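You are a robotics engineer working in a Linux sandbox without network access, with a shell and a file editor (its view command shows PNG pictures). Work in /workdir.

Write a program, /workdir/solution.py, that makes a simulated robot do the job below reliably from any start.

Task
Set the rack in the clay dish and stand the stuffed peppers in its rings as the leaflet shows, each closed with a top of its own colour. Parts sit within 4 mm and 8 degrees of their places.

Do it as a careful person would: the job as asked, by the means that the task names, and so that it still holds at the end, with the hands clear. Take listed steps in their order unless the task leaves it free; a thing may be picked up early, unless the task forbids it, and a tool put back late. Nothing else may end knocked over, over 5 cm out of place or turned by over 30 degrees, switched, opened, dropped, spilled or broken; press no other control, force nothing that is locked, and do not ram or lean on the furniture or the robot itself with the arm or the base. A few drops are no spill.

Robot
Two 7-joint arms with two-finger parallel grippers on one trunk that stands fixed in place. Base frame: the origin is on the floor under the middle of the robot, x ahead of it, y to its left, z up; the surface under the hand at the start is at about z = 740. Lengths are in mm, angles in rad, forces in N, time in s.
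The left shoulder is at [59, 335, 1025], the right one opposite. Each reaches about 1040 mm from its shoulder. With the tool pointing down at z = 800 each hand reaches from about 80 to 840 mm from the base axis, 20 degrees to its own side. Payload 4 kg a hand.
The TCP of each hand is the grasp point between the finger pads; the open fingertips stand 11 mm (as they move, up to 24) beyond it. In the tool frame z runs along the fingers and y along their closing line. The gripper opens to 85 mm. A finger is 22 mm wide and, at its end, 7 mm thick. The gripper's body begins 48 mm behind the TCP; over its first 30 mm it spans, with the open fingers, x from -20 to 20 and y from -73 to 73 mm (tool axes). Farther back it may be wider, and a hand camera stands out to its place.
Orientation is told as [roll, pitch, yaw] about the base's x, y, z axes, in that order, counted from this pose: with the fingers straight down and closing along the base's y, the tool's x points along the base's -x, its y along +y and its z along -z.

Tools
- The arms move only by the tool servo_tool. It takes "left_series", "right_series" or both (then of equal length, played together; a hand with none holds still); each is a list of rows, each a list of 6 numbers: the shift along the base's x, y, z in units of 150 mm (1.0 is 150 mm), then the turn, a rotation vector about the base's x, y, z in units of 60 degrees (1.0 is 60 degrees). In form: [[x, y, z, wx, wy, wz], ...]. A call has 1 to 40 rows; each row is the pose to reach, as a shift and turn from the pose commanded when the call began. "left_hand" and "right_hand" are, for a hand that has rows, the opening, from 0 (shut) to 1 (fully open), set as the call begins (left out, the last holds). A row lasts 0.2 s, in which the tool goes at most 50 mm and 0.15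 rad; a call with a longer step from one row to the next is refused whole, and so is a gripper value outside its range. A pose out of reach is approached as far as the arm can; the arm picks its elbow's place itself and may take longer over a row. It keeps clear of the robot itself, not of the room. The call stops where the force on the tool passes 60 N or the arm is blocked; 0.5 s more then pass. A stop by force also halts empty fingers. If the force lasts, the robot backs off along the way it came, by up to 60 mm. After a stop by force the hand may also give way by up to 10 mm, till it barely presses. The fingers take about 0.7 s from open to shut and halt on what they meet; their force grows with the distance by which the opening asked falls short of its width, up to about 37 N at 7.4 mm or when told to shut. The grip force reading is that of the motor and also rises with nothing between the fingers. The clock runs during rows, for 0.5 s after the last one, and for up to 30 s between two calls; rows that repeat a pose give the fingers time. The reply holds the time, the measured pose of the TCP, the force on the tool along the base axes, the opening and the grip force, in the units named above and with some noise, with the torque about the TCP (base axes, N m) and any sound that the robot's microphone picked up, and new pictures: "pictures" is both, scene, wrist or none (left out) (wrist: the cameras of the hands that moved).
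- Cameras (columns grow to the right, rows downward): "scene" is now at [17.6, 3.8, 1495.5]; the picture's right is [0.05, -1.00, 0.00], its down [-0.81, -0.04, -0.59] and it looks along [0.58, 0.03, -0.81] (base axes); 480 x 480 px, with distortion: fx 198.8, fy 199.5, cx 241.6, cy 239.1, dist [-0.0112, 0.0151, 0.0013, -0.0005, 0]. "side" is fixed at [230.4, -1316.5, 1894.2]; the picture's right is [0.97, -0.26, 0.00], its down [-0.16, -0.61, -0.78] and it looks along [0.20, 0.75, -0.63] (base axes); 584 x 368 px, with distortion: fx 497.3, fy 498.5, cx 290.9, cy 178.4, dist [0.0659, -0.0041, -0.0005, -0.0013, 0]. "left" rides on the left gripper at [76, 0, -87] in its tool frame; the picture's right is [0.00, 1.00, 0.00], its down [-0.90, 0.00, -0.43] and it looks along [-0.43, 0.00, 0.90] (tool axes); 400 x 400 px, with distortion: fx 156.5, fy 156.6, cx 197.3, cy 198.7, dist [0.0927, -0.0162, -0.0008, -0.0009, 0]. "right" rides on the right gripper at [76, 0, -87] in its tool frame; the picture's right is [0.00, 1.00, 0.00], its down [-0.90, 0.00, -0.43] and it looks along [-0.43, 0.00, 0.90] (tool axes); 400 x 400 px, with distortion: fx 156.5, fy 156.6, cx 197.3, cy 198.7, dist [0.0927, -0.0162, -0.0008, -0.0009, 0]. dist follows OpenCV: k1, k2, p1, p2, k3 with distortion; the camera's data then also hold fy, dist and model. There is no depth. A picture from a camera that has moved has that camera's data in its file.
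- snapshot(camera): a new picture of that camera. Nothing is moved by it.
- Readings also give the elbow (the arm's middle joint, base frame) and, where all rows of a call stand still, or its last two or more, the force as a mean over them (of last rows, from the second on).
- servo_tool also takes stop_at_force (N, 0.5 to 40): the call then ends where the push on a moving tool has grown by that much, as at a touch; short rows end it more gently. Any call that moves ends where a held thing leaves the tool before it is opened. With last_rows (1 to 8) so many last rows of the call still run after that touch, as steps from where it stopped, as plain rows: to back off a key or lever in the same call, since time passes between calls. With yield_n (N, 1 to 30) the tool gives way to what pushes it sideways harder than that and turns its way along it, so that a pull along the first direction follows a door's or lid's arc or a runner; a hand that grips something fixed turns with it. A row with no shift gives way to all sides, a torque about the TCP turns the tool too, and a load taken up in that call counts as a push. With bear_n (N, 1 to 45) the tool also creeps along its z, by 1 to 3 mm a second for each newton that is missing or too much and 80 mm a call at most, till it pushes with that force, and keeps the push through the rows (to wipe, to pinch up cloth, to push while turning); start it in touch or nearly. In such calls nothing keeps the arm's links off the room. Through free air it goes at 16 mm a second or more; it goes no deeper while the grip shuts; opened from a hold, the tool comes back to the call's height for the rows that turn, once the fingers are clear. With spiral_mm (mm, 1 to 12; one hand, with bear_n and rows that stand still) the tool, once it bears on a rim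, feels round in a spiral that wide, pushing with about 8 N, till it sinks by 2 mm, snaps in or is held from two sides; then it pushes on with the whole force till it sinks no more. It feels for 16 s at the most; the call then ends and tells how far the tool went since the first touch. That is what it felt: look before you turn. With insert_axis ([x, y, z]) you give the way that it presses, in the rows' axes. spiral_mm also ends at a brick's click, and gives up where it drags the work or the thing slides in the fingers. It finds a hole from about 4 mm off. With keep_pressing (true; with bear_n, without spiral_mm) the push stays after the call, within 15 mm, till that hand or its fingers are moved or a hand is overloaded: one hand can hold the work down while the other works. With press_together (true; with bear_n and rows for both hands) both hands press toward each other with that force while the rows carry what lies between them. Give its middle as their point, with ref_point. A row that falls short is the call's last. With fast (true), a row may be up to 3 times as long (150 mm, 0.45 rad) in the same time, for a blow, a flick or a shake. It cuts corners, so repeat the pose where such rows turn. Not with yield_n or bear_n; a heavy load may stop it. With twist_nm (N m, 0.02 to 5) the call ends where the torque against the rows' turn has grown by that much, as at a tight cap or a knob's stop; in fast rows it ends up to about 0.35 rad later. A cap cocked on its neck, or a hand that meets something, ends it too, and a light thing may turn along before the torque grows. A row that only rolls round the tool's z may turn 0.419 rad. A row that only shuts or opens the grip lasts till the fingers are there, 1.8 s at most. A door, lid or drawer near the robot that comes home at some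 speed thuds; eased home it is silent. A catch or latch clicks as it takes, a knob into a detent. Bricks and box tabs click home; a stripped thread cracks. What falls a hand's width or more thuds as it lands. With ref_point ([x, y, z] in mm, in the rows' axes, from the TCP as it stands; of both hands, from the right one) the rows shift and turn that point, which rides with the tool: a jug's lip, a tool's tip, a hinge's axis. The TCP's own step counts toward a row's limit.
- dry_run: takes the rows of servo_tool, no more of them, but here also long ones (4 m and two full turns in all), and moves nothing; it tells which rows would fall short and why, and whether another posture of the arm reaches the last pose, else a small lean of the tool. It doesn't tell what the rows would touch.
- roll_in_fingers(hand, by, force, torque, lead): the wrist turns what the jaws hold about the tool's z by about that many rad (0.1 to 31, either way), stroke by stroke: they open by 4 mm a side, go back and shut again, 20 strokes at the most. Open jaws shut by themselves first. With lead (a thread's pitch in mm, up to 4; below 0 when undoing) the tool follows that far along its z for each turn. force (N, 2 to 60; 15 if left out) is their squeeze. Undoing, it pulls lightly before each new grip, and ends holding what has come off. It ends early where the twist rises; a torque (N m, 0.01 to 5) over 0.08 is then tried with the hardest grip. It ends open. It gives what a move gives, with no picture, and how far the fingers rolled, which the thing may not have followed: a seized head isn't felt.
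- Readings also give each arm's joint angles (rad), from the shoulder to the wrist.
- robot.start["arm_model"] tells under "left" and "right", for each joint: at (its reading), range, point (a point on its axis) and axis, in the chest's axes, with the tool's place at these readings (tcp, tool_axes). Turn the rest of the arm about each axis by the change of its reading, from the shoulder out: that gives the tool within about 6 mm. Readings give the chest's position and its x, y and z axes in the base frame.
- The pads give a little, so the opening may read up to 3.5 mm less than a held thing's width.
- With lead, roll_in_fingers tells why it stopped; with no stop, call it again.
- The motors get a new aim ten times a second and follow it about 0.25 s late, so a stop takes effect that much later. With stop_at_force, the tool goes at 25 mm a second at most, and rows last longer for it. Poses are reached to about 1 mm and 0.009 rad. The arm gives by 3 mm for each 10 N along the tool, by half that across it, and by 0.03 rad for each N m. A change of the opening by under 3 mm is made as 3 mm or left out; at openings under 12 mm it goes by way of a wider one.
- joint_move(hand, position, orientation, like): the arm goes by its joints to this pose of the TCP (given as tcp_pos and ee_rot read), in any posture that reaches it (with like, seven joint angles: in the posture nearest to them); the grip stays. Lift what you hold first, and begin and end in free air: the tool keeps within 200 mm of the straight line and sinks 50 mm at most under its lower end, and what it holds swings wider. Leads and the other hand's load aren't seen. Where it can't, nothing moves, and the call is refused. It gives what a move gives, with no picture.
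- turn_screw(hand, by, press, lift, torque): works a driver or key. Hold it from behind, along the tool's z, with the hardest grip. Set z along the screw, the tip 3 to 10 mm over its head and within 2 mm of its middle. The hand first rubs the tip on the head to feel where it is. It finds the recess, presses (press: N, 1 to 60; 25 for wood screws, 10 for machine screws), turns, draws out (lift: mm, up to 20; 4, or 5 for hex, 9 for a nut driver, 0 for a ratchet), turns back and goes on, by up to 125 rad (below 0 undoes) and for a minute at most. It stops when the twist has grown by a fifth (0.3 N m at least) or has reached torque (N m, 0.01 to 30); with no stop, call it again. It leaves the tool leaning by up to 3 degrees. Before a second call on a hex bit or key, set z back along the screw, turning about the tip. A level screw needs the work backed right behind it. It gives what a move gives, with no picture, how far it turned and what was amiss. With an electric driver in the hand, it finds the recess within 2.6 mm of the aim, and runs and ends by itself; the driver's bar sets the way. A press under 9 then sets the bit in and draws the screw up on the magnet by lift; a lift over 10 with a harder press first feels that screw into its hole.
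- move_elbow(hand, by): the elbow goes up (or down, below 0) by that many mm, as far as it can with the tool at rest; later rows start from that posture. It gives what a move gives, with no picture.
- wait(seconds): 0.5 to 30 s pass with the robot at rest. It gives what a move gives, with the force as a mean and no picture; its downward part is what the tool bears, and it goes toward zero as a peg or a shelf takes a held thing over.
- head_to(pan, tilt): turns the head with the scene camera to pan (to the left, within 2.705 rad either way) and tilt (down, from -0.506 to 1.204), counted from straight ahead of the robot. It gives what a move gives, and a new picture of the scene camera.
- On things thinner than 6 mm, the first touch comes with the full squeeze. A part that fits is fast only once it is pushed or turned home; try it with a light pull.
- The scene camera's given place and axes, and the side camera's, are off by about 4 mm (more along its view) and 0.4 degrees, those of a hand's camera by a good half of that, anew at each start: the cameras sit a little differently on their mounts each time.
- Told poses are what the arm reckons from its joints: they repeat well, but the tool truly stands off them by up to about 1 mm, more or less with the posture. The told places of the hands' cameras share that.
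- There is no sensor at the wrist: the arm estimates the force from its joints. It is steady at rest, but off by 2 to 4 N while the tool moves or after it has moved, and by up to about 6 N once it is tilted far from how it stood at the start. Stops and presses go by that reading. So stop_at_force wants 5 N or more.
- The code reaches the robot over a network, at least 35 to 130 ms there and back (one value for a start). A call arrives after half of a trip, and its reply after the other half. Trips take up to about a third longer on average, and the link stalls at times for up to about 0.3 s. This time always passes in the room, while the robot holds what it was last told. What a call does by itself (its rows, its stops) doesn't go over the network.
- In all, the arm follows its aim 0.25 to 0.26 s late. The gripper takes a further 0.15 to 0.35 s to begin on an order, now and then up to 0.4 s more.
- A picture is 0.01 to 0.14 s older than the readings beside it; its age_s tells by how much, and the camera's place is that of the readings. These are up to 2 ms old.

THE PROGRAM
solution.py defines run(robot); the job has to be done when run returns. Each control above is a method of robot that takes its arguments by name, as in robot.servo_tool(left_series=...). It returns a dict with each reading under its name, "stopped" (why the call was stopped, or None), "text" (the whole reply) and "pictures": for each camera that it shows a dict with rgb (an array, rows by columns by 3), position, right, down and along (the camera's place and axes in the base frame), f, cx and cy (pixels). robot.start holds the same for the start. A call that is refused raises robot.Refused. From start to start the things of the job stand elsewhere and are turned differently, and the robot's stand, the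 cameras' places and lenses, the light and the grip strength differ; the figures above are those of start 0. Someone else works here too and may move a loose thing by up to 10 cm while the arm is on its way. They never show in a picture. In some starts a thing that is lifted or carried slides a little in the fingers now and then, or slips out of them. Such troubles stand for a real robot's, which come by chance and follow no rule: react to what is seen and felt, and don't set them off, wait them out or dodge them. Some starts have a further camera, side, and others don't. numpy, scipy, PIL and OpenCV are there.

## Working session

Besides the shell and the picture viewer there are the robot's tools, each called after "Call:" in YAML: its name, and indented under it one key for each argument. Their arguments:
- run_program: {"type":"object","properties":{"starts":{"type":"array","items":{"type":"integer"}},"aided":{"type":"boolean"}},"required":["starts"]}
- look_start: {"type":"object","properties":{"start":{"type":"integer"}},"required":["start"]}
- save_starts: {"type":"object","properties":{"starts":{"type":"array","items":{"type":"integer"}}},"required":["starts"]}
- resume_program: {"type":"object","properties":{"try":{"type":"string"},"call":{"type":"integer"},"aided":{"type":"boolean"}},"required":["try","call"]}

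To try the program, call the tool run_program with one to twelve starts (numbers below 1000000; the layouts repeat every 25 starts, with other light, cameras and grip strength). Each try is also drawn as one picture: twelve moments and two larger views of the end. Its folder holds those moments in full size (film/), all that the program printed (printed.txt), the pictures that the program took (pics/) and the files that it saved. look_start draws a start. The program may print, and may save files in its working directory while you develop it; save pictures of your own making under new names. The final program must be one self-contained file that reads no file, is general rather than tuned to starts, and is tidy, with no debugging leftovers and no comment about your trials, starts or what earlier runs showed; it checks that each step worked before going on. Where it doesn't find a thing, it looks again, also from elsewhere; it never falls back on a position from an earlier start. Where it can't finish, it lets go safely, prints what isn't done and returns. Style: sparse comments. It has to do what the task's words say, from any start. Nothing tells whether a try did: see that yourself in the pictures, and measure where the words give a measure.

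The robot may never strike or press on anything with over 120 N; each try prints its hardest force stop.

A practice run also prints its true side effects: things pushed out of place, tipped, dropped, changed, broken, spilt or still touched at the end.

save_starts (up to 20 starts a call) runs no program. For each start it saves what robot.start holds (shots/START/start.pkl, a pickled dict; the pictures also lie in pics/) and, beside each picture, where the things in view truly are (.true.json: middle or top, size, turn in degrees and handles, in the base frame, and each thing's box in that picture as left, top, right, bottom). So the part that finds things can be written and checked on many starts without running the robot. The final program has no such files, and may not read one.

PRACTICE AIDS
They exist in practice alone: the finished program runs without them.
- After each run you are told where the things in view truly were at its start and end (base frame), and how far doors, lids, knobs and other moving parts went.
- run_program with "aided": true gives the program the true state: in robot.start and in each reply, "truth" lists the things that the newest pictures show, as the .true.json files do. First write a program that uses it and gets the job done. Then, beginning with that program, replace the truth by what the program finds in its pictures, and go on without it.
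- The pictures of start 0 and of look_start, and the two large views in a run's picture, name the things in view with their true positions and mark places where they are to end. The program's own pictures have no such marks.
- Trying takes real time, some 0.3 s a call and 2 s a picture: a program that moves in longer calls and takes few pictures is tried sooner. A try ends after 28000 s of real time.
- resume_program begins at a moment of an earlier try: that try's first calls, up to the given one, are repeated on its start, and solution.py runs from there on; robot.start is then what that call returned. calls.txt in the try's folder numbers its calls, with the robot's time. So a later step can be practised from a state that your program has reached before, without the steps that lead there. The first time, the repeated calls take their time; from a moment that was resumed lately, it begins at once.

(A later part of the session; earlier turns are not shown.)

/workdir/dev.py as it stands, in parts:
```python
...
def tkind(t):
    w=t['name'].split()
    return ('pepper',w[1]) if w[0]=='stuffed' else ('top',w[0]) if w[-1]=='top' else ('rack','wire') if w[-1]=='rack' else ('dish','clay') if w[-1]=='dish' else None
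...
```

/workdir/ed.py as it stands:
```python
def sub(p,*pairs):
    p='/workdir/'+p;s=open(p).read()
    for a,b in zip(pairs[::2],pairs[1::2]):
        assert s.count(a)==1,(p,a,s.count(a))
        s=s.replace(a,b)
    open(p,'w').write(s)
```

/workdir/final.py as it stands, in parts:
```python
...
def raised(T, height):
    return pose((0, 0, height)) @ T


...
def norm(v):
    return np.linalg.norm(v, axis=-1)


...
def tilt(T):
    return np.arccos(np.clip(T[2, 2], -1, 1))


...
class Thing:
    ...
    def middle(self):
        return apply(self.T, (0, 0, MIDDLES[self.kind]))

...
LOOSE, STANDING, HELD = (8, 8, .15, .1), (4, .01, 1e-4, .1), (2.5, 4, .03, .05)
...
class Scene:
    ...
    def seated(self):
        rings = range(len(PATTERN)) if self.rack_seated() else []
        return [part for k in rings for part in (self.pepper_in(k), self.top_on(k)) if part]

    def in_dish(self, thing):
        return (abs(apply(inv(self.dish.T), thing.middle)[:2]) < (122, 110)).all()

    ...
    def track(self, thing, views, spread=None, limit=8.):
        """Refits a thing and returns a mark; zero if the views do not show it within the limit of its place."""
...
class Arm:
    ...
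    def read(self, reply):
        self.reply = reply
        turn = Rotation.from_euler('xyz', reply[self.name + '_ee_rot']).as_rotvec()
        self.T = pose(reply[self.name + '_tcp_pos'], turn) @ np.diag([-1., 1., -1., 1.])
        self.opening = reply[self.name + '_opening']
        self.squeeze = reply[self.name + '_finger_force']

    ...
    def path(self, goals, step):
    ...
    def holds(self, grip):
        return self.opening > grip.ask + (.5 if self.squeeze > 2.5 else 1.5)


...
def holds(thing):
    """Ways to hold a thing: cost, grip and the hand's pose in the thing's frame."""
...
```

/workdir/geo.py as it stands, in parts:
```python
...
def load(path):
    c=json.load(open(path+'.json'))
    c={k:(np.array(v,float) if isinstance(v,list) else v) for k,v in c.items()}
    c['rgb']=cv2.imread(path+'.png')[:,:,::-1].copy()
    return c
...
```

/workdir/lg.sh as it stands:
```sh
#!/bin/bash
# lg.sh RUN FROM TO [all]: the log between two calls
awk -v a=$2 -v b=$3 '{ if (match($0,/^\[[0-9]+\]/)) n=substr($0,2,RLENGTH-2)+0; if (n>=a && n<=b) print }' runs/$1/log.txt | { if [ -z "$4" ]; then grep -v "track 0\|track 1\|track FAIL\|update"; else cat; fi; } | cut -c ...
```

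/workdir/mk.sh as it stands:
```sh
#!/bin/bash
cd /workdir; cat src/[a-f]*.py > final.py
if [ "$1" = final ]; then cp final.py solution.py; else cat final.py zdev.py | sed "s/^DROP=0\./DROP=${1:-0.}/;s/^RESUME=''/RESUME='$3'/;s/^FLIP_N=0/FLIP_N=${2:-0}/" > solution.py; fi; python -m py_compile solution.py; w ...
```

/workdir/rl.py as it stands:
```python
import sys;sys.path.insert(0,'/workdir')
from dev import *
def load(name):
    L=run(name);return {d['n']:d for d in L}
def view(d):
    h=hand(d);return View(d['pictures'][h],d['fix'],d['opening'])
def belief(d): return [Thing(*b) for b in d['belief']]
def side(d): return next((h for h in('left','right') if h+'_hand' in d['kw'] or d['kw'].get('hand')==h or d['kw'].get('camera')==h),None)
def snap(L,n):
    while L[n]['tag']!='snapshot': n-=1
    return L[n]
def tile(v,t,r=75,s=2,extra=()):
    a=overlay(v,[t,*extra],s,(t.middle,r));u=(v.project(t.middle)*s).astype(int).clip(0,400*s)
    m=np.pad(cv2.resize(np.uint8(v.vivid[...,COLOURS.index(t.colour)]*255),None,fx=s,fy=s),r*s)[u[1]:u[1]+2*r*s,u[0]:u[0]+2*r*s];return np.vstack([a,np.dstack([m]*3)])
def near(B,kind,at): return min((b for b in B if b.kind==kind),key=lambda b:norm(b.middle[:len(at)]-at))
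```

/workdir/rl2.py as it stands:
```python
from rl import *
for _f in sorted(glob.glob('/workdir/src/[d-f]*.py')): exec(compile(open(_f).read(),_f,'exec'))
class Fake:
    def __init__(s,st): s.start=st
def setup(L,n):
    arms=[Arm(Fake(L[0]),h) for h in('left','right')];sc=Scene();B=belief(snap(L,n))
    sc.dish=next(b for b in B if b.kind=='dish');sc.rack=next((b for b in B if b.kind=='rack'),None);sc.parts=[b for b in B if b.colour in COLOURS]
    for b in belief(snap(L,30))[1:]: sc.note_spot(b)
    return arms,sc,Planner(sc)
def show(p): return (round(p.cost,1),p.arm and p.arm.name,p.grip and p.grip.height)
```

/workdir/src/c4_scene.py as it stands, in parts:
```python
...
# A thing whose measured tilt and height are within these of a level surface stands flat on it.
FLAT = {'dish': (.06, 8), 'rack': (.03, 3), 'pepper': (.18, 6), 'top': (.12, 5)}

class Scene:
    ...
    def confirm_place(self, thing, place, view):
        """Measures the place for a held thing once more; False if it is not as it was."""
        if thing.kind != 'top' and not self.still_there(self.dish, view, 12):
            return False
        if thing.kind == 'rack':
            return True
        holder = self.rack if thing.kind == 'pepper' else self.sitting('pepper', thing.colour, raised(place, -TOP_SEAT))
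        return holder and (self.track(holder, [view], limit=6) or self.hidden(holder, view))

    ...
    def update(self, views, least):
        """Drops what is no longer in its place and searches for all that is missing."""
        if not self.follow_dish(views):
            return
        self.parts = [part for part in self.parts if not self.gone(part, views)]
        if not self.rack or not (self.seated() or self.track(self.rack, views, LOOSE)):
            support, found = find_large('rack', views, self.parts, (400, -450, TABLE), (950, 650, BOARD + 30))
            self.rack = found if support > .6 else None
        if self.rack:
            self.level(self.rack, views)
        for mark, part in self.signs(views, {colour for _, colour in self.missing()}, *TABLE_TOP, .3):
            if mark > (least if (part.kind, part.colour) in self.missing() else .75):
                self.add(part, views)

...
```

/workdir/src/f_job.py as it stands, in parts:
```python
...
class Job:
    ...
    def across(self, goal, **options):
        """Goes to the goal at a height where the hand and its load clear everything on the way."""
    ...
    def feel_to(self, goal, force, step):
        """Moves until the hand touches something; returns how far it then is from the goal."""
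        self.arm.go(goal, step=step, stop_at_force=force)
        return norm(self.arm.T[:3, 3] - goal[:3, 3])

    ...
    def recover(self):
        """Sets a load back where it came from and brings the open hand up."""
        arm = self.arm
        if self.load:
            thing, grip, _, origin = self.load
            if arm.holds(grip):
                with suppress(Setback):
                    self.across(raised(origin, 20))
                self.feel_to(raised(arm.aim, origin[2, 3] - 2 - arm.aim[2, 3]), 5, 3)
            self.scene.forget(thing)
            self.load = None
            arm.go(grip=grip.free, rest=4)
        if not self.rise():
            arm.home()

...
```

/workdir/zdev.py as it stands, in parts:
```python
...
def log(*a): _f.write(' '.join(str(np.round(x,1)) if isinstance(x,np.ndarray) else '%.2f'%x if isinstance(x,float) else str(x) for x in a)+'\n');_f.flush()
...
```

```bash
cd /workdir && cat src/c2_round.py
```

```text
# ---------------------------------------------------------------- peppers and tops

# Labels in a drawn picture; 1 to 3 stand for the COLOURS.
STALK, BARE, FLESH = 4, 5, 6

# Marks run from 0 to 1; above this one a find is believed.
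SURE = .62

PARTS = {'body': lathe(PEPPER), 'plug': lathe(PLUG, 16), 'disc': lathe(DISC), 'calyx': lathe(CALYX, 16),
         'stem': lathe(STEM, 16), 'dish': np.vstack(dish_rings([(2, 2.7), (0, 6), (0, 35.5), (1.2, 38.3)], 300))}


def parts(view, thing):
    """The convex parts of a thing from back to front: name, label and points."""
    if thing.kind == 'dish':
        return [('dish', BARE, apply(thing.T, PARTS['dish']))]
    eye = apply(inv(thing.T), view.eye)
    label = COLOURS.index(thing.colour) + 1
    if thing.kind == 'top':
        above = eye[2] > 10
        order = [('plug', BARE if above else FLESH), ('disc', label), ('calyx', STALK), ('stem', STALK)]
        return [(name, mark, apply(thing.T, PARTS[name])) for name, mark in (order if above else order[::-1])]
    found = [('body', label, apply(thing.T, PARTS['body']))]
    if eye[2] - 60 > .35 * norm(eye[:2]):
        mouth = circle(19.1, 59.5, 36)
        mouth[(mouth[:, :2] * (eye - mouth)[:, :2]).sum(1) < 0, 2] = 56.
        found.append(('mouth', BARE, apply(thing.T, mouth)))
    return found


def blinds(kind):
    """The dish's wall or the rack's grips in small convex pieces, which may hide a pepper or a top."""
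    if kind == 'rack':
        return [np.array(list(itertools.product((x - 7, x + 7), (-26, 26), (62, 76))), float) for x in (-109, 109)]
    rings = dish_rings([(0, 0), (0, 40), (6, 40)], 40)
    return [np.vstack([ring[[k - 1, k]] for ring in rings]) for k in range(len(rings[0]))]


BLINDS = {kind: blinds(kind) for kind in ('dish', 'rack')}


def draw(view, things):
    """Label and distance pictures of the things."""
    pieces = []
    for thing in things:
        if thing.kind in BLINDS:
            placed = [apply(thing.T, blind) for blind in BLINDS[thing.kind]]
            pieces += [(norm(points.mean(0) - view.eye), BARE, points) for points in placed]
        elif view.shows(thing) > 0:
            pieces += [(norm(thing.middle - view.eye), label, points) for _, label, points in parts(view, thing)]
    labels, depth = np.zeros(view.clear.shape, np.uint8), np.full(view.clear.shape, 1e4, np.float32)
    for distance, label, points in sorted(pieces, key=first, reverse=True):
        pixels = view.project(points)
        if abs(pixels).max() < 900:
            paint(labels, pixels, label)
            paint(depth, pixels, float(distance))
    return labels, depth


def grown(mask, size):
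    return cv2.dilate(mask.astype(np.uint8), cv2.getStructuringElement(cv2.MORPH_ELLIPSE, (2 * size + 1,) * 2)) > 0


class Sight:
    """A view together with the things already known to be in it."""

    def __init__(self, view, known):
        self.view = view
        labels, depth = draw(view, known)
        self.depth = cv2.erode(depth, np.ones((3, 3))) * view.clear
        taken = [grown((labels == k + 1) | (labels == STALK), 2) for k in range(len(COLOURS))]
        self.free = np.float32(~np.stack(taken, -1))
        self.spare = view.vivid * self.free

    def overlap(self, thing, any_shade):
        """Areas in mm2: where the thing should show its colours, where it does, and colour that spills round it."""
        view, size = self.view, self.view.pixel_size(thing.middle)
        corner = np.round(view.project(thing.middle) - 75 / size).clip(0).astype(int)
        box = tuple(slice(corner[k], corner[k] + int(150 / size)) for k in (1, 0))
        seen = self.depth[box] > norm(thing.middle - view.eye)
        if not seen.any():
            return np.zeros(3)
        labels = np.zeros(seen.shape, np.uint8)
        for _, label, points in parts(view, thing):
            paint(labels, view.project(points), label, np.float32(corner))
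        own = COLOURS.index(thing.colour)
        due = met = 0
        skin = view.maps[thing.colour][box] if any_shade else view.vivid[box][..., own]
        for label, shown in ((own + 1, skin), (STALK, view.maps['olive'][box]), (FLESH, view.maps['flesh'][box])):
            core = cv2.blur(np.float32(labels == label), (5, 5)) ** 2 * (labels == label) * seen * ~view.glare[box]
            core *= .4 if label == FLESH else 1
            due, met = due + core.sum(), met + (core * cv2.dilate(shown, np.ones((3, 3)))).sum()
        around = grown(labels > 0, int(8 / size) + 1) & ~grown((labels > 0) & (labels != BARE), 1) & seen
        return np.array([due, met, self.spare[box][around, own].sum()]) * size ** 2

    def scan(self, points, normals, reach, margin):
        """Steps in pixels across the points, the pixels there, and whether nothing hides them."""
        steps = np.arange(-round(2 * reach) - margin, round(2 * reach) + margin + 1) / 2
        rays = self.view.project(points)[:, None] + steps[:, None] * normals[:, None]
        return steps, rays, sample(self.depth, rays) > norm(points - self.view.eye)[:, None] - 15

    def borders(self, points, normals, colour, reach):
        """Where the colour ends, across each point of an outline."""
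        steps, rays, seen = self.scan(points, normals, reach, 6)
        rgb, shade = sample(self.view.rgb, rays), sample(self.view.maps[colour], rays)
        light = rgb.sum(2) + 60
        tint = rgb / light[..., None]
        contrast = .4 * norm(rgb[:, 8:-4] - rgb[:, 4:-8]) / light[:, 6:-6] + norm(tint[:, 8:-4] - tint[:, 4:-8])
        inside = np.max([shade[:, k:k - 12] for k in (0, 2, 4)], 0)
        step = (inside - (shade[:, 10:-2] + shade[:, 12:]) / 2).clip(0)
        response = contrast * step * (seen[:, 2:-10] & seen[:, 10:-2]) * np.exp(-.5 * (steps[6:-6] / reach) ** 2)
        offset, strength = peak(response, steps[6:-6])
        keep = seen[:, len(steps) // 2]
        return points[keep], normals[keep], offset[keep], ramp(strength[keep], .008, .04)

    def wires(self, points, normals, reach, size):
        """Where a grey wire runs, across each point."""
        side = int(2 * (2.5 / size + 1.5))
        steps, rays, seen = self.scan(points, normals, reach, side)
        steel = cv2.blur(sample(self.view.steel, rays), (side // 2 | 1, 1))
        ridge = steel[:, side:-side] - np.maximum(steel[:, :-2 * side], steel[:, 2 * side:])
        response = ridge * (seen[:, :-2 * side] & seen[:, 2 * side:]) * np.exp(-.5 * (steps[side:-side] / reach) ** 2)
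        offset, strength = peak(response, steps[side:-side])
        keep = seen[:, len(steps) // 2]
        return points[keep], normals[keep], offset[keep], ramp(strength[keep], .005, .035)

    def edges(self, thing, window):
        """Points of the thing's edges, their directions across in the picture, the offsets found and their weights."""
        view, size = self.view, self.view.pixel_size(thing.middle)
        reach = window / size + 2
        if thing.kind == 'rack':
            points = apply(thing.T, WIRES)
            along = view.project(apply(thing.T, WIRES + WIRE_WAYS)) - view.project(points)
            return self.wires(points, right_of(along), reach, size)
        found, pieces = [(np.empty((0, 3)), np.empty((0, 2)), [], [])], parts(view, thing)
        for k, (name, label, solid) in enumerate(pieces):
            points, normals = outline(view, solid, {'calyx': 16, 'stem': 20, 'dish': 120}.get(name, 36))
            local, beyond = abs(apply(inv(thing.T), points)), view.project(points) + normals
            keep = local[:, 1] > 38 if name == 'dish' else np.full(len(points), name != 'plug' or label == FLESH)
            if name in ('body', 'disc'):
                keep &= sample(self.free, beyond)[:, label - 1] > .5
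            for j, (_, mark, other) in enumerate(pieces):
                if j > k and mark != BARE or j < k and mark == label:
                    keep &= depth_in(view.project(other), beyond) < -.5
            if label == FLESH:
                keep &= depth_in(view.project(pieces[k - 1][2]), beyond) > 0
            if keep.any():
                found.append(self.borders(points[keep], normals[keep] * (-1 if name in ('mouth', 'plug') else 1),
                                          'stalk' if label == STALK else thing.colour, reach))
        return [np.concatenate(column) for column in zip(*found)]


def depth_in(shape, pixels):
    """How far inside the shape's convex hull each pixel lies."""
    hull = cv2.convexHull(np.float32(shape))
    return np.array([cv2.pointPolygonTest(hull, pixel.tolist(), True) for pixel in pixels])


def outline(view, points, count):
    """Evenly spaced points on the outline of a convex part, and their outward directions in the picture."""
    pixels = view.project(points)
    order = cv2.convexHull(np.float32(pixels), returnPoints=False)[:, 0]
    order = np.r_[order, order[0]]
    run = np.r_[0, np.cumsum(norm(np.diff(pixels[order], axis=0)) + 1e-6)]
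    at = (np.arange(count) + .5) * run[-1] / count
    chosen = np.stack([np.interp(at, run, points[order, k]) for k in range(3)], 1)
    ring = view.project(chosen)
    return chosen, -right_of(np.roll(ring, -1, 0) - np.roll(ring, 1, 0))


# Gloss pales a thing's colour on the side of the room's light, which shifts its outline by this much.
GLOSS = {'dish': (.75, -.95, 0), 'pepper': (0, -.5, 0)}


def fit(thing, sights, windows, spread):
    """Moves the thing onto the edges that the pictures show; returns the share of its outline that found one.

    spread tells how far off it may be: sideways, in height, in tilt and in turn about the upright.
    A seventh unknown takes up the blur and glare that shift all edges alike.
    """
    stiffness = 1 / np.array([*spread, .6])[[0, 0, 1, 2, 2, 3, 4]] ** 2
    moved, support, gloss = np.zeros(7), 0., GLOSS.get(thing.kind, (0, 0, 0))
    for window in windows:
        middle, rows = thing.middle, []
        for sight in sights:
            points, normals, offset, weight = sight.edges(thing, window)
            pixels = sight.view.project(points)
            slope = np.stack([((sight.view.project(points + e) - pixels) * normals).sum(1) for e in np.eye(3)], 1)
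            size = 1 / (norm(slope) + 1e-6)
            rows.append(np.c_[unit(slope), np.cross(points - middle, unit(slope)), size,
                              offset * size - unit(slope) @ gloss, weight, np.hypot(.5, .45 * size)])
        rows = np.vstack(rows)
        if len(rows) < 6:
            return 0.
        J, (offset, weight, noise) = rows[:, :7], rows[:, 7:].T
        change = np.zeros(7)
        for scale in (window / 2, window / 4, window / 6):
            error = offset - J @ change
            W = weight / noise ** 2 / (1 + (error / np.maximum(scale, noise)) ** 2) / 4
            change = np.linalg.solve((J.T * W) @ J + np.diag(stiffness), (J.T * W) @ offset - stiffness * moved)
        moved[:6] += change[:6]
        thing.T = pose(middle + change[:3], change[3:6]) @ pose(-middle) @ thing.T
        support = np.mean(weight * (abs(offset - J @ change) < 2.2 * noise))
    return support


def likeness(thing, sights, any_shade=False):
    due, met, spill = np.sum([sight.overlap(thing, any_shade) for sight in sights], 0)
    return met / (due + spill + 30)


def attitudes(kind):
    """Directions in which a loose pepper or top may point."""
    leans = (.7, 1.45, 2.3) if kind == 'pepper' else (.7, 1.4, 2.1)
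    return [UP, -UP] + [apply(yawed(a) @ pitched(lean), UP) for lean in leans for a in np.arange(8) * np.pi / 4]


def explain(point, colour, kinds, sights):
    """The pepper or top that best explains a patch of colour at the point, and a mark for it."""
    best = (0., None)
    for kind in kinds:
        guesses = [Thing(kind, colour, axis_pose(point - axis * MIDDLES[kind], axis)) for axis in attitudes(kind)]
        marks = [likeness(guess, sights[:4]) for guess in guesses]
        trials = [(guesses[k], (20, 15, .5, 1), 0) for k in {0, *np.argsort(marks)[-4:]}]
        trials += [(Thing(kind, colour, pose((*point[:2], z))), (20, .01, 1e-4, 1), .02) for z in (TABLE, BOARD)]
        for guess, spread, bonus in trials if max(marks) > .25 else ():
            support = fit(guess, sights, (12, 8, 5, 3, 2), spread)
            sunk = max(TABLE - 5 - guess.hull[:, 2].min(), 0)
            best = max(best, (.6 * likeness(guess, sights) + .4 * support + bonus - sunk / 40, guess), key=first)
    return best


def search(views, known, colours, low, high, faintest):
    """Peppers and tops of these colours within a box, besides the known ones, each with a mark."""
    grid = np.stack(np.meshgrid(*[np.arange(a, b, 7.) for a, b in zip(low, high)], indexing='ij'), -1).reshape(-1, 1, 3)
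    pixels = [np.float32(view.project(grid)) for view in views]
    found, known = [], list(known)
    for colour in sorted(colours):
        untried, votes = np.ones(len(grid), bool), None
        for _ in range(25):
            if votes is None:
                sights = [Sight(view, known) for view in views]
                votes = vote(sights, pixels, grid, COLOURS.index(colour))
            point, strength = grid[np.argmax(votes * untried), 0], (votes * untried).max()
            if strength < faintest:
                break
            untried &= norm((grid[:, 0] - point) * (1, 1, .5)) > 22
            guess = Thing('top', colour, pose(point - MIDDLES['top'] * UP))
            near = sorted((s for s in sights if s.view.shows(guess) > .5), key=lambda s: norm(s.view.eye - point))
            mark, thing = explain(point, colour, ('pepper', 'top'), near[:6]) if len(near) > 1 else (0, None)
            if mark < strength / 2:
                mark, thing = strength / 2, guess
            if all(norm(thing.middle - other.middle) > 22 for other in known if other.colour in COLOURS):
                found.append((mark, thing))
                if mark > SURE:
                    known.append(thing)
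                    votes = None
    return found


def vote(sights, pixels, grid, channel):
    """How well the pictures agree that something of the colour, not yet known, is at each grid point."""
    total = count = 0
    for sight, at in zip(sights, pixels):
        view, rows = sight.view, at.reshape(-1, 2)
        blur = 7 * view.lens['f'] / (view.eye[2] - BOARD)
        spare, flesh = (cv2.GaussianBlur(cue * view.clear, (0, 0), blur)
                        for cue in (sight.spare[..., channel], view.maps['flesh']))
        spare *= 1 + 3 * flesh
        seen = map_coordinates(sight.depth, rows.T[::-1], order=0) > norm(grid[:, 0] - view.eye)
        total, count = total + seen * np.sqrt(map_coordinates(spare, rows.T[::-1], order=0)), count + seen
    return total / (count + .7) * (count > 1)
```

```bash
cd /workdir && cat > t_rackend.py <<'E'
from rl2 import *
for name in [os.path.basename(r) for a in sys.argv[1:] for r in sorted(glob.glob('/workdir/runs/'+a+'*'))]:
    try: L=load(name)
    except Exception: continue
    S=[d for d in L.values() if d['tag']=='snapshot'][-4:]
    try: arms,sc,pl=setup(L,S[0]['n'])
    except Exception: continue
    if not sc.rack: continue
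    V=[view(d) for d in S];T0=sc.rack.T.copy();m=sc.track(sc.rack,V,LOOSE)
    t=[x for x in S[0]['truth'] if tkind(x) and tkind(x)[0]=='rack']
    print(name[:3],name[9:],'%.2f tilt %.3f'%(m,tilt(sc.rack.T)),np.round(sc.rack.T[:3,3]-T0[:3,3],1),t and t[0]['tilt'])
E
timeout 560 python t_rackend.py 028 031 033 036
```

```text
028 150 0.78 tilt 0.005 [ 0.3 -1.9 -1. ] 0
028 151 0.76 tilt 0.005 [-0.2  0.9 -0.2] 0
028 153 0.73 tilt 0.003 [0.7 0.4 0.5] 0
028 155 0.79 tilt 0.001 [ 0.5 -0.4  0.6] 0
028 156 0.74 tilt 0.007 [-0.7 -0.9 -0.3] 0
028 157 0.72 tilt 0.008 [-0.7  1.   1.5] 0
028 158 0.74 tilt 0.005 [-1.3 -1.2 -0.1] 0
028 159 0.75 tilt 0.002 [0.  0.1 0.3] 0
028 160 0.82 tilt 0.003 [0.1 0.6 0.4] 0
028 161 0.77 tilt 0.005 [ 0.  -2.4 -0.1] 0
031 200 0.75 tilt 0.007 [-0.1 -0.6 -0.3] 0
031 201 0.77 tilt 0.007 [ 0.1  0.7 -0.3] 0
031 202 0.76 tilt 0.008 [ 0.6  0.8 -0.7] 0
031 203 0.71 tilt 0.002 [0.1 0.4 0.5] 0
031 204 0.76 tilt 0.003 [-0.9 -0.4  0.7] 0
031 205 0.77 tilt 0.001 [0.4 0.2 1.1] 0
031 206 0.77 tilt 0.003 [-0.1  0.1  0. ] 0
031 207 0.75 tilt 0.005 [ 0.5 -0.9  0.7] 0
031 208 0.75 tilt 0.001 [ 1.4 -0.5 -1. ] 0
031 209 0.78 tilt 0.002 [ 0.1 -0.2 -0.6] 0
031 210 0.77 tilt 0.001 [ 0.3 -1.3  0.6] 0
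031 211 0.77 tilt 0.003 [-2.  -0.2  0.1] 0
033 227 0.72 tilt 0.005 [-0.7 -0.3  0.2] 0
033 228 0.77 tilt 0.005 [0.6 0.8 2.5] 0
033 229 0.73 tilt 0.004 [-0.5 -0.8 -0.7] 0
033 230 0.80 tilt 0.002 [-0.2 -0.   0.9] 0
033 231 0.79 tilt 0.009 [-1.2 -0.1 -0.5] 0
033 233 0.76 tilt 0.003 [ 0.4 -0.2 -0.4] 0
036 235 0.72 tilt 0.003 [ 1.8  1.1 -0.2] 0
036 236 0.77 tilt 0.006 [ 0.3  1.  -0.8] 0
036 250 0.77 tilt 0.066 [0.5 5.2 4.9] 3
036 251 0.69 tilt 0.003 [1.2 0.3 0.9] 0
036 252 0.76 tilt 0.005 [ 0.9  0.7 -0.6] 0
036 253 0.76 tilt 0.005 [-1.3 -0.2  1.1] 0
036 254 0.78 tilt 0.003 [ 0.4 -0.7  0.3] 0
036 255 0.72 tilt 0.006 [-0.3  1.  -0.8] 0
```

```bash
cd /workdir && cat > t_rackmid.py <<'E'
from rl2 import *
import re
R=[]
for name in [os.path.basename(r) for a in sys.argv[1:] for r in sorted(glob.glob('/workdir/runs/'+a+'*'))]:
    try: L=load(name)
    except Exception: continue
    for n,k in re.findall(r'\[(\d+)\] update (\d+)',open('runs/'+name+'/log.txt').read())[1:-1]:
        S=[d for d in L.values() if d['tag']=='snapshot' and d['n']<=int(n)][-int(k):]
        try: arms,sc,pl=setup(L,S[-1]['n'])
        except Exception: continue
        if not sc.rack or not sc.seated(): continue
        V=[view(d) for d in S];T0=sc.rack.T.copy();m=sc.track(sc.rack,V,LOOSE)
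        t=[x for d in S for x in d['truth'] if tkind(x) and tkind(x)[0]=='rack']
        E=[]
        for p in sc.parts:
            if p.kind=='pepper' and sc.in_dish(p) and tilt(p.T)<.005:
                tr=[np.array(x['centre'][:2]) for d in S for x in d['truth'] if tkind(x) and tkind(x)[0]=='pepper']
                e0=min(norm(p.middle[:2]-c) for c in tr);mm=sc.track(p,V,limit=12);E.append((e0,min(norm(p.middle[:2]-c) for c in tr),mm))
        E=np.array(E).reshape(-1,3);R.append((m,tilt(sc.rack.T),sc.rack.T[2,3]-T0[2,3],t[-1]['tilt'],*E[:,:2].max(0,initial=0),(E[:,2]==0).sum()))
        if R[-1][1]>.015 or abs(R[-1][2])>2.5 or m==0 or R[-1][5]>2.5: print(name,n,np.round(R[-1],3))
R=np.array(R);R=R[R[:,3]==0];print(len(R),'mean',R.mean(0).round(3),'max',abs(R).max(0).round(3))
E
timeout 570 python t_rackmid.py 031 033 036
```

```text
031_start202 466 [ 0.73  0.   -0.96  0.    1.84  3.68  0.  ]
033_start227 636 [0.61 0.02 0.71 0.   3.38 3.38 1.  ]
033_start227 693 [0.68 0.01 0.75 0.   3.38 3.38 1.  ]
033_start227 749 [ 0.76  0.   -1.4   0.    3.38  3.38  1.  ]
033_start227 770 [ 0.68  0.02 -0.37  0.    3.38  3.38  1.  ]
033_start229 246 [0.78 0.01 0.32 0.   2.85 2.58 0.  ]
033_start229 447 [ 0.73  0.   -0.3   0.    2.96  2.53  1.  ]
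033_start229 527 [0.7  0.01 0.09 0.   2.96 3.5  0.  ]
033_start229 570 [0.7  0.01 0.   0.   2.96 4.19 0.  ]
033_start229 597 [0.72 0.01 0.06 0.   2.96 3.61 0.  ]
033_start229 624 [0.7  0.01 0.02 0.   2.96 3.46 0.  ]
033_start229 753 [0.73 0.01 0.79 0.   2.59 3.41 0.  ]
033_start229 780 [ 0.74  0.   -0.26  0.    2.59  3.8   0.  ]
033_start229 807 [ 0.75  0.   -0.14  0.    2.59  3.52  0.  ]
033_start229 834 [0.73 0.   0.19 0.   2.59 3.41 0.  ]
033_start229 879 [0.74 0.   0.07 0.   2.59 2.9  0.  ]
033_start229 900 [0.72 0.01 0.07 0.   2.59 3.19 0.  ]
033_start229 965 [ 0.72  0.01 -0.21  0.    2.59  3.52  0.  ]
033_start229 992 [ 0.74  0.   -0.75  0.    2.59  3.46  0.  ]
033_start229 1018 [ 0.74  0.01 -0.01  0.    2.59  3.28  0.  ]
033_start229 1044 [ 0.73  0.   -0.42  0.    2.59  3.15  0.  ]
033_start229 1085 [0.73 0.01 0.43 0.   2.59 3.14 0.  ]
033_start229 1124 [0.73 0.01 0.12 0.   2.59 3.46 0.  ]
033_start230 863 [0.7  0.01 0.33 0.   2.41 2.99 0.  ]
033_start230 890 [ 0.73  0.01 -0.08  0.    2.41  3.11  0.  ]
033_start230 918 [0.71 0.01 0.18 0.   2.41 2.75 0.  ]
033_start230 946 [ 0.67  0.   -0.81  0.    2.41  3.02  0.  ]
033_start230 1028 [0.79 0.   0.46 0.   1.83 3.47 0.  ]
033_start230 1049 [ 0.75  0.   -0.04  0.    1.83  2.52  0.  ]
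033_start230 1105 [ 0.74  0.01 -0.36  0.    1.83  2.86  0.  ]
033_start230 1132 [ 0.71  0.01 -0.33  0.    1.83  2.73  0.  ]
033_start231 484 [ 0.74  0.01 -0.05  0.    2.11  2.62  0.  ]
033_start233 342 [ 0.67  0.01 -0.44  0.    1.82  2.83  0.  ]
033_start233 525 [ 0.71  0.01 -0.46  0.    1.43  2.69  1.  ]
033_start233 568 [ 0.69  0.01 -0.25  0.    1.43  2.9   1.  ]
033_start233 610 [ 0.79  0.   -0.79  0.    1.43  2.95  0.  ]
033_start233 705 [ 0.71  0.01 -0.05  0.    2.55  2.73  0.  ]
036_start235 372 [ 0.68  0.01 -0.39  0.    1.34  2.91  0.  ]
036_start235 728 [0.69 0.01 0.08 0.   2.13 2.61 0.  ]
036_start250 576 [0.62 0.07 5.33 4.   6.85 1.04 0.  ]
036_start250 621 [0.61 0.06 5.59 4.   6.85 0.94 0.  ]
036_start250 666 [0.61 0.06 5.52 4.   6.85 1.17 0.  ]
036_start250 711 [0.61 0.06 5.87 3.   6.08 1.44 0.  ]
036_start250 756 [0.61 0.07 5.56 3.   5.9  1.18 0.  ]
036_start251 318 [0.53 0.   0.48 0.   2.9  2.65 0.  ]
036_start251 380 [ 0.57  0.01 -0.05  0.    2.9   2.63  0.  ]
036_start251 563 [ 0.6   0.   -0.08  0.    2.9   3.2   1.  ]
036_start251 608 [0.6  0.   0.21 0.   2.77 2.85 1.  ]
036_start251 653 [0.54 0.   0.35 0.   2.4  3.13 1.  ]
036_start251 697 [ 0.73  0.01 -0.9   0.    2.68  2.89  0.  ]
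036_start251 718 [ 0.57  0.   -0.04  0.    2.68  3.68  0.  ]
036_start251 749 [0.57 0.   0.3  0.   2.68 3.23 0.  ]
036_start251 780 [0.58 0.   0.9  0.   2.68 2.96 0.  ]
036_start251 811 [0.63 0.01 0.03 0.   2.68 3.2  0.  ]
036_start253 482 [0.74 0.01 0.18 0.   2.   2.95 0.  ]
036_start254 499 [0.7  0.01 0.04 0.   2.82 2.82 1.  ]
036_start255 604 [ 0.74  0.01 -0.41  0.    2.1   4.21  3.  ]
90 mean [ 0.7   0.01 -0.04  0.    2.33  2.5   0.24] max [0.85 0.02 1.96 0.   3.38 4.21 3.  ]
```

```bash
cd /workdir && cp -r src src_bak5 && python - <<'E'
from ed import sub
sub('src/c4_scene.py',"not (self.seated() or self.track(self.rack, views, LOOSE))","not (self.track(self.rack, views, LOOSE) or self.seated())",
"'rack': (.03, 3)","'rack': (.03, 4)","self.track(holder, [view], limit=6)","self.track(holder, [view])")
E
sed -n 548,560p runs/036_start250/calls.txt | cut -c1-120; sed -i 's/T0>3600/T0>5000/' zdev.py; ./mk.sh 0. 0 036_start250:556
```

```text
548 925.9 s snapshot
549 929.4 s servo_tool
550 929.6 s snapshot
551 933.1 s servo_tool
552 934.3 s servo_tool
553 936.9 s servo_tool
554 938.9 s servo_tool
555 940.9 s servo_tool
556 944.0 s servo_tool
557 944.1 s snapshot
558 945.8 s servo_tool
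559 945.9 s snapshot
560 947.6 s servo_tool
1729 solution.py
```

Call:
resume_program:
  try: "036_start250"
  call: 555
  aided: true

```text
start 250: the program ran to its end; ended at 2381 s after 904 calls; force stops 0; side effects: none; picture: runs/037_start250/film.png
truly, at the start (base frame, mm): clay dish middle [650.0, 75.0, 772.0], turned -90.0 degrees; pepper rack middle [733.0, 363.0, 790.0], turned -90.0 degrees; stuffed yellow pepper middle [643.0, -210.0, 782.0], turned -90.0 degrees; yellow pepper top middle [487.0, 380.0, 757.0], turned 39.0 degrees; stuffed red pepper middle [643.0, -125.0, 782.0], turned -53.0 degrees; red pepper top middle [556.0, -391.0, 757.0], turned -173.0 degrees; stuffed red pepper middle [809.0, -326.0, 782.0], turned -112.0 degrees; red pepper top middle [475.0, 190.0, 757.0], turned 27.0 degrees; stuffed green pepper middle [725.0, -125.0, 782.0], turned 21.0 degrees; green pepper top middle [486.0, 106.0, 757.0], turned 126.0 degrees; stuffed green pepper middle [643.0, -295.0, 782.0], turned 58.0 degrees; green pepper top middle [521.0, -223.0, 769.0], turned -163.0 degrees; stuffed green pepper middle [725.0, -210.0, 782.0], turned 95.0 degrees; green pepper top middle [571.0, 284.0, 769.0], turned -55.0 degrees; stuffed green pepper middle [727.0, -315.0, 782.0], turned -114.0 degrees; green pepper top middle [805.0, -101.0, 769.0], turned 118.0 degrees
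truly, at the end (base frame, mm): clay dish middle [650.0, 75.0, 772.0], turned -90.0 degrees; pepper rack middle [651.0, 74.0, 797.0], turned -90.0 degrees; stuffed yellow pepper middle [651.0, 75.0, 789.0], turned -14.0 degrees; yellow pepper top middle [651.0, 75.0, 830.0], turned 83.0 degrees; stuffed red pepper middle [650.0, 6.0, 789.0], turned 96.0 degrees; red pepper top middle [652.0, 6.0, 830.0], turned 151.0 degrees; stuffed red pepper middle [651.0, 143.0, 789.0], turned 30.0 degrees; red pepper top middle [651.0, 144.0, 830.0], turned -65.0 degrees; stuffed green pepper middle [711.0, 109.0, 789.0], turned -136.0 degrees; green pepper top middle [592.0, 109.0, 830.0], turned 179.0 degrees; stuffed green pepper middle [709.0, 40.0, 789.0], turned 75.0 degrees; green pepper top middle [709.0, 108.0, 830.0], turned -130.0 degrees; stuffed green pepper middle [593.0, 107.0, 789.0], turned -152.0 degrees; green pepper top middle [592.0, 42.0, 830.0], turned -129.0 degrees; stuffed green pepper middle [592.0, 41.0, 789.0], turned -34.0 degrees; green pepper top middle [710.0, 42.0, 830.0], turned 51.0 degrees
Looking again: the green pepper is not in the fingers.
Looking again: the green pepper is not held as it should be.
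```

```bash
cd /workdir; python ev.py 037; for n in $(grep SETBACK runs/037_start250/log.txt | sed 's/^\[\([0-9]*\)\].*/\1/'); do W=200 ./lg.sh 037_start250 $((n-14)) $((n+4)) all; echo; done
```

```text
037_start250 rack [ 1.  -1.   6.5] max p-dish 3.1 p-rack 1.7 t-p 2.2 t-dish 2.1 tilt 0.0 z 830.0-830.0 end real 1847.69 ['167', '496', '497']
mean [ 1.   -0.57 -0.    0.43  0.    0.71  1.    0.14] sd [0.82 0.74 0.82 0.74 1.2  1.03 0.62 0.84]
[156] track 0.80 2 0.81 0.79 green pepper at [593. 116. 789.] tilt 1 err [0.2 1.1 0.4] true tilt 0
[156] track 0.79 2 0.79 0.79 green pepper at [594. 116. 789.] tilt 0 err [0.7 0.9 0. ] true tilt 0
[156] measure True green pepper at [594. 116. 789.] tilt 0 err [0.7 0.9 0. ] true tilt 0
[156] plan 4.80 right 47 0.32 False
[160] track 0.87 1 0.94 0.83 green pepper at [594. 114. 793.] tilt 1 err [ 0.6 -0.9  3.7] true tilt 0
[160] track 0.78 3 0.77 0.78 green pepper at [593. 115. 789.] tilt 0 err [0.3 0.1 0. ] true tilt 0
[161] feel_to [-0.4  0.2 -0.6] None [2.2, 3.5, -0.1] 66.40 0.10
[162] track 0.90 1 0.93 0.88 green pepper at [592. 115. 790.] tilt 1 err [-1.2 -0.2  1.4] true tilt 0
  STOPPED 163 servo_tool stopped in row 3 (right hand): the held thing left the tool; the commanded pose is now the measured one
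[163] go NOT THERE [589.7 116.5 815. ] () 0.0, 0.0, 1.0]]|head pan, tilt: [0.033, 0.902]|stopped in row 3 (right hand): the held thing left the tool; the commanded pose is now the measured one
[165] track 0.89 1 0.90 0.88 green pepper at [592. 116. 891.] tilt 1 err [-0.8  0.5  0.1] true tilt 3
  STOPPED 167 servo_tool stopped in row 1 (right hand): the held thing left the tool; the commanded pose is now the measured one
[167] go NOT THERE [ 724.5 -317.1  912.4] [ 724.3 -317.   846.6] 0.0, 0.0, 1.0]]|head pan, tilt: [0.033, 0.902]|stopped in row 1 (right hand): the held thing left the tool; the commanded pose is now t
[167] !!! SETBACK the green pepper is not in the fingers

[488] track 0.93 2 0.95 0.91 green pepper at [677. 363. 783.] tilt 1 err [0.4 0.4 1. ] true tilt 0
[488] track 0.91 2 0.92 0.90 green pepper at [678. 363. 782.] tilt 0 err [0.7 0.2 0. ] true tilt 0
[488] measure True green pepper at [678. 363. 782.] tilt 0 err [0.7 0.2 0. ] true tilt 0
[488] plan 0.51 left 47 0.32 True
[491] track 0.84 1 0.82 0.85 green pepper at [678. 363. 780.] tilt 1 err [ 0.7 -0.5 -1.6] true tilt 0
[491] track 0.89 3 0.89 0.90 green pepper at [678. 363. 782.] tilt 0 err [0.8 0.1 0. ] true tilt 0
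[492] feel_to [-0.5 -0.2 -0.7] None [1.3, -0.9, 1.5] 65.50 0.00
[493] track 0.93 1 0.93 0.93 green pepper at [678. 363. 781.] tilt 3 err [ 0.5 -0.2 -1.5] true tilt 0
[496] track FAIL 1 0.04 0.11 green pepper at [678. 364. 836.] tilt 0 err [-8.2  4.6 51.8] true tilt 9
[496] !!! SETBACK the green pepper is not held as it should be
  STOPPED 497 servo_tool stopped in row 1 (left hand): the held thing left the tool; the commanded pose is now the measured one
[497] go NOT THERE [674.4 360.6 866.2] [675.6 361.  898.5] [0.0, 0.0, 1.0]]|head pan, tilt: [0.033, 0.902]|stopped in row 1 (left hand): the held thing left the tool; the commanded pose is now the mea
[497] !!! SETBACK the green pepper is not in the fingers
[498] feel_to [ 1.4 -0.6 28.8] touch [0.1, -0.8, 2.7] 43.60 0.80

[488] track 0.93 2 0.95 0.91 green pepper at [677. 363. 783.] tilt 1 err [0.4 0.4 1. ] true tilt 0
[488] track 0.91 2 0.92 0.90 green pepper at [678. 363. 782.] tilt 0 err [0.7 0.2 0. ] true tilt 0
[488] measure True green pepper at [678. 363. 782.] tilt 0 err [0.7 0.2 0. ] true tilt 0
[488] plan 0.51 left 47 0.32 True
[491] track 0.84 1 0.82 0.85 green pepper at [678. 363. 780.] tilt 1 err [ 0.7 -0.5 -1.6] true tilt 0
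[491] track 0.89 3 0.89 0.90 green pepper at [678. 363. 782.] tilt 0 err [0.8 0.1 0. ] true tilt 0
[492] feel_to [-0.5 -0.2 -0.7] None [1.3, -0.9, 1.5] 65.50 0.00
[493] track 0.93 1 0.93 0.93 green pepper at [678. 363. 781.] tilt 3 err [ 0.5 -0.2 -1.5] true tilt 0
[496] track FAIL 1 0.04 0.11 green pepper at [678. 364. 836.] tilt 0 err [-8.2  4.6 51.8] true tilt 9
[496] !!! SETBACK the green pepper is not held as it should be
  STOPPED 497 servo_tool stopped in row 1 (left hand): the held thing left the tool; the commanded pose is now the measured one
[497] go NOT THERE [674.4 360.6 866.2] [675.6 361.  898.5] [0.0, 0.0, 1.0]]|head pan, tilt: [0.033, 0.902]|stopped in row 1 (left hand): the held thing left the tool; the commanded pose is now the mea
[497] !!! SETBACK the green pepper is not in the fingers
[498] feel_to [ 1.4 -0.6 28.8] touch [0.1, -0.8, 2.7] 43.60 0.80
```

```bash
cd /workdir && python - <<'E'
from ed import sub
sub('src/f_job.py',"""            if arm.holds(grip):
                with suppress(Setback):
                    self.across(raised(origin, 20))
                self.feel_to(""","""            if arm.holds(grip):
                with suppress(Setback):
                    self.across(raised(origin, 20))
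            if arm.holds(grip):
                self.feel_to(""")
E
./mk.sh 0.; cat slips.py
```

```text
1730 solution.py
import glob,re,pickle,os,numpy as np
for r in sorted(glob.glob('runs/0[1-3]*')):
    f=r+'/lite.pkl' if os.path.exists(r+'/lite.pkl') else r+'/log.pkl'
    if not (os.path.exists(f) and os.path.exists(r+'/log.txt')): continue
    txt=open(r+'/log.txt').read();drops=[int(n) for n in re.findall(r'\[(\d+)\] ### TEST DROP',txt)]
    ev=[(int(n),w) for n,w in re.findall(r'\[(\d+)\] !!! SETBACK the (\w+ \w+) is not in the fingers',txt) if not any(0<=int(n)-k<4 for k in drops)]
    if not ev: continue
    try: L={d['n']:d for d in pickle.load(open(f,'rb'))}
    except Exception: continue
    for n,w in ev[:5]:
        k=n
        while not any(x.endswith('_hand') for x in L[k]['kw']): k-=1
        h=[x for x in L[k]['kw'] if x.endswith('_hand')][0][:-5]
        seq=[m for m in range(k,n+2) if m in L and h+'_opening' in L[m]]
        print(r[5:],n,w,' '.join(('*' if m>n else '')+f"{L[m][h+'_opening']}/{L[m][h+'_finger_force']}" for m in seq),np.int32(L[seq[-3 if len(seq)>2 else 0]][h+'_tcp_pos']),np.int32(L[seq[-2]][h+'_tcp_pos']))
```

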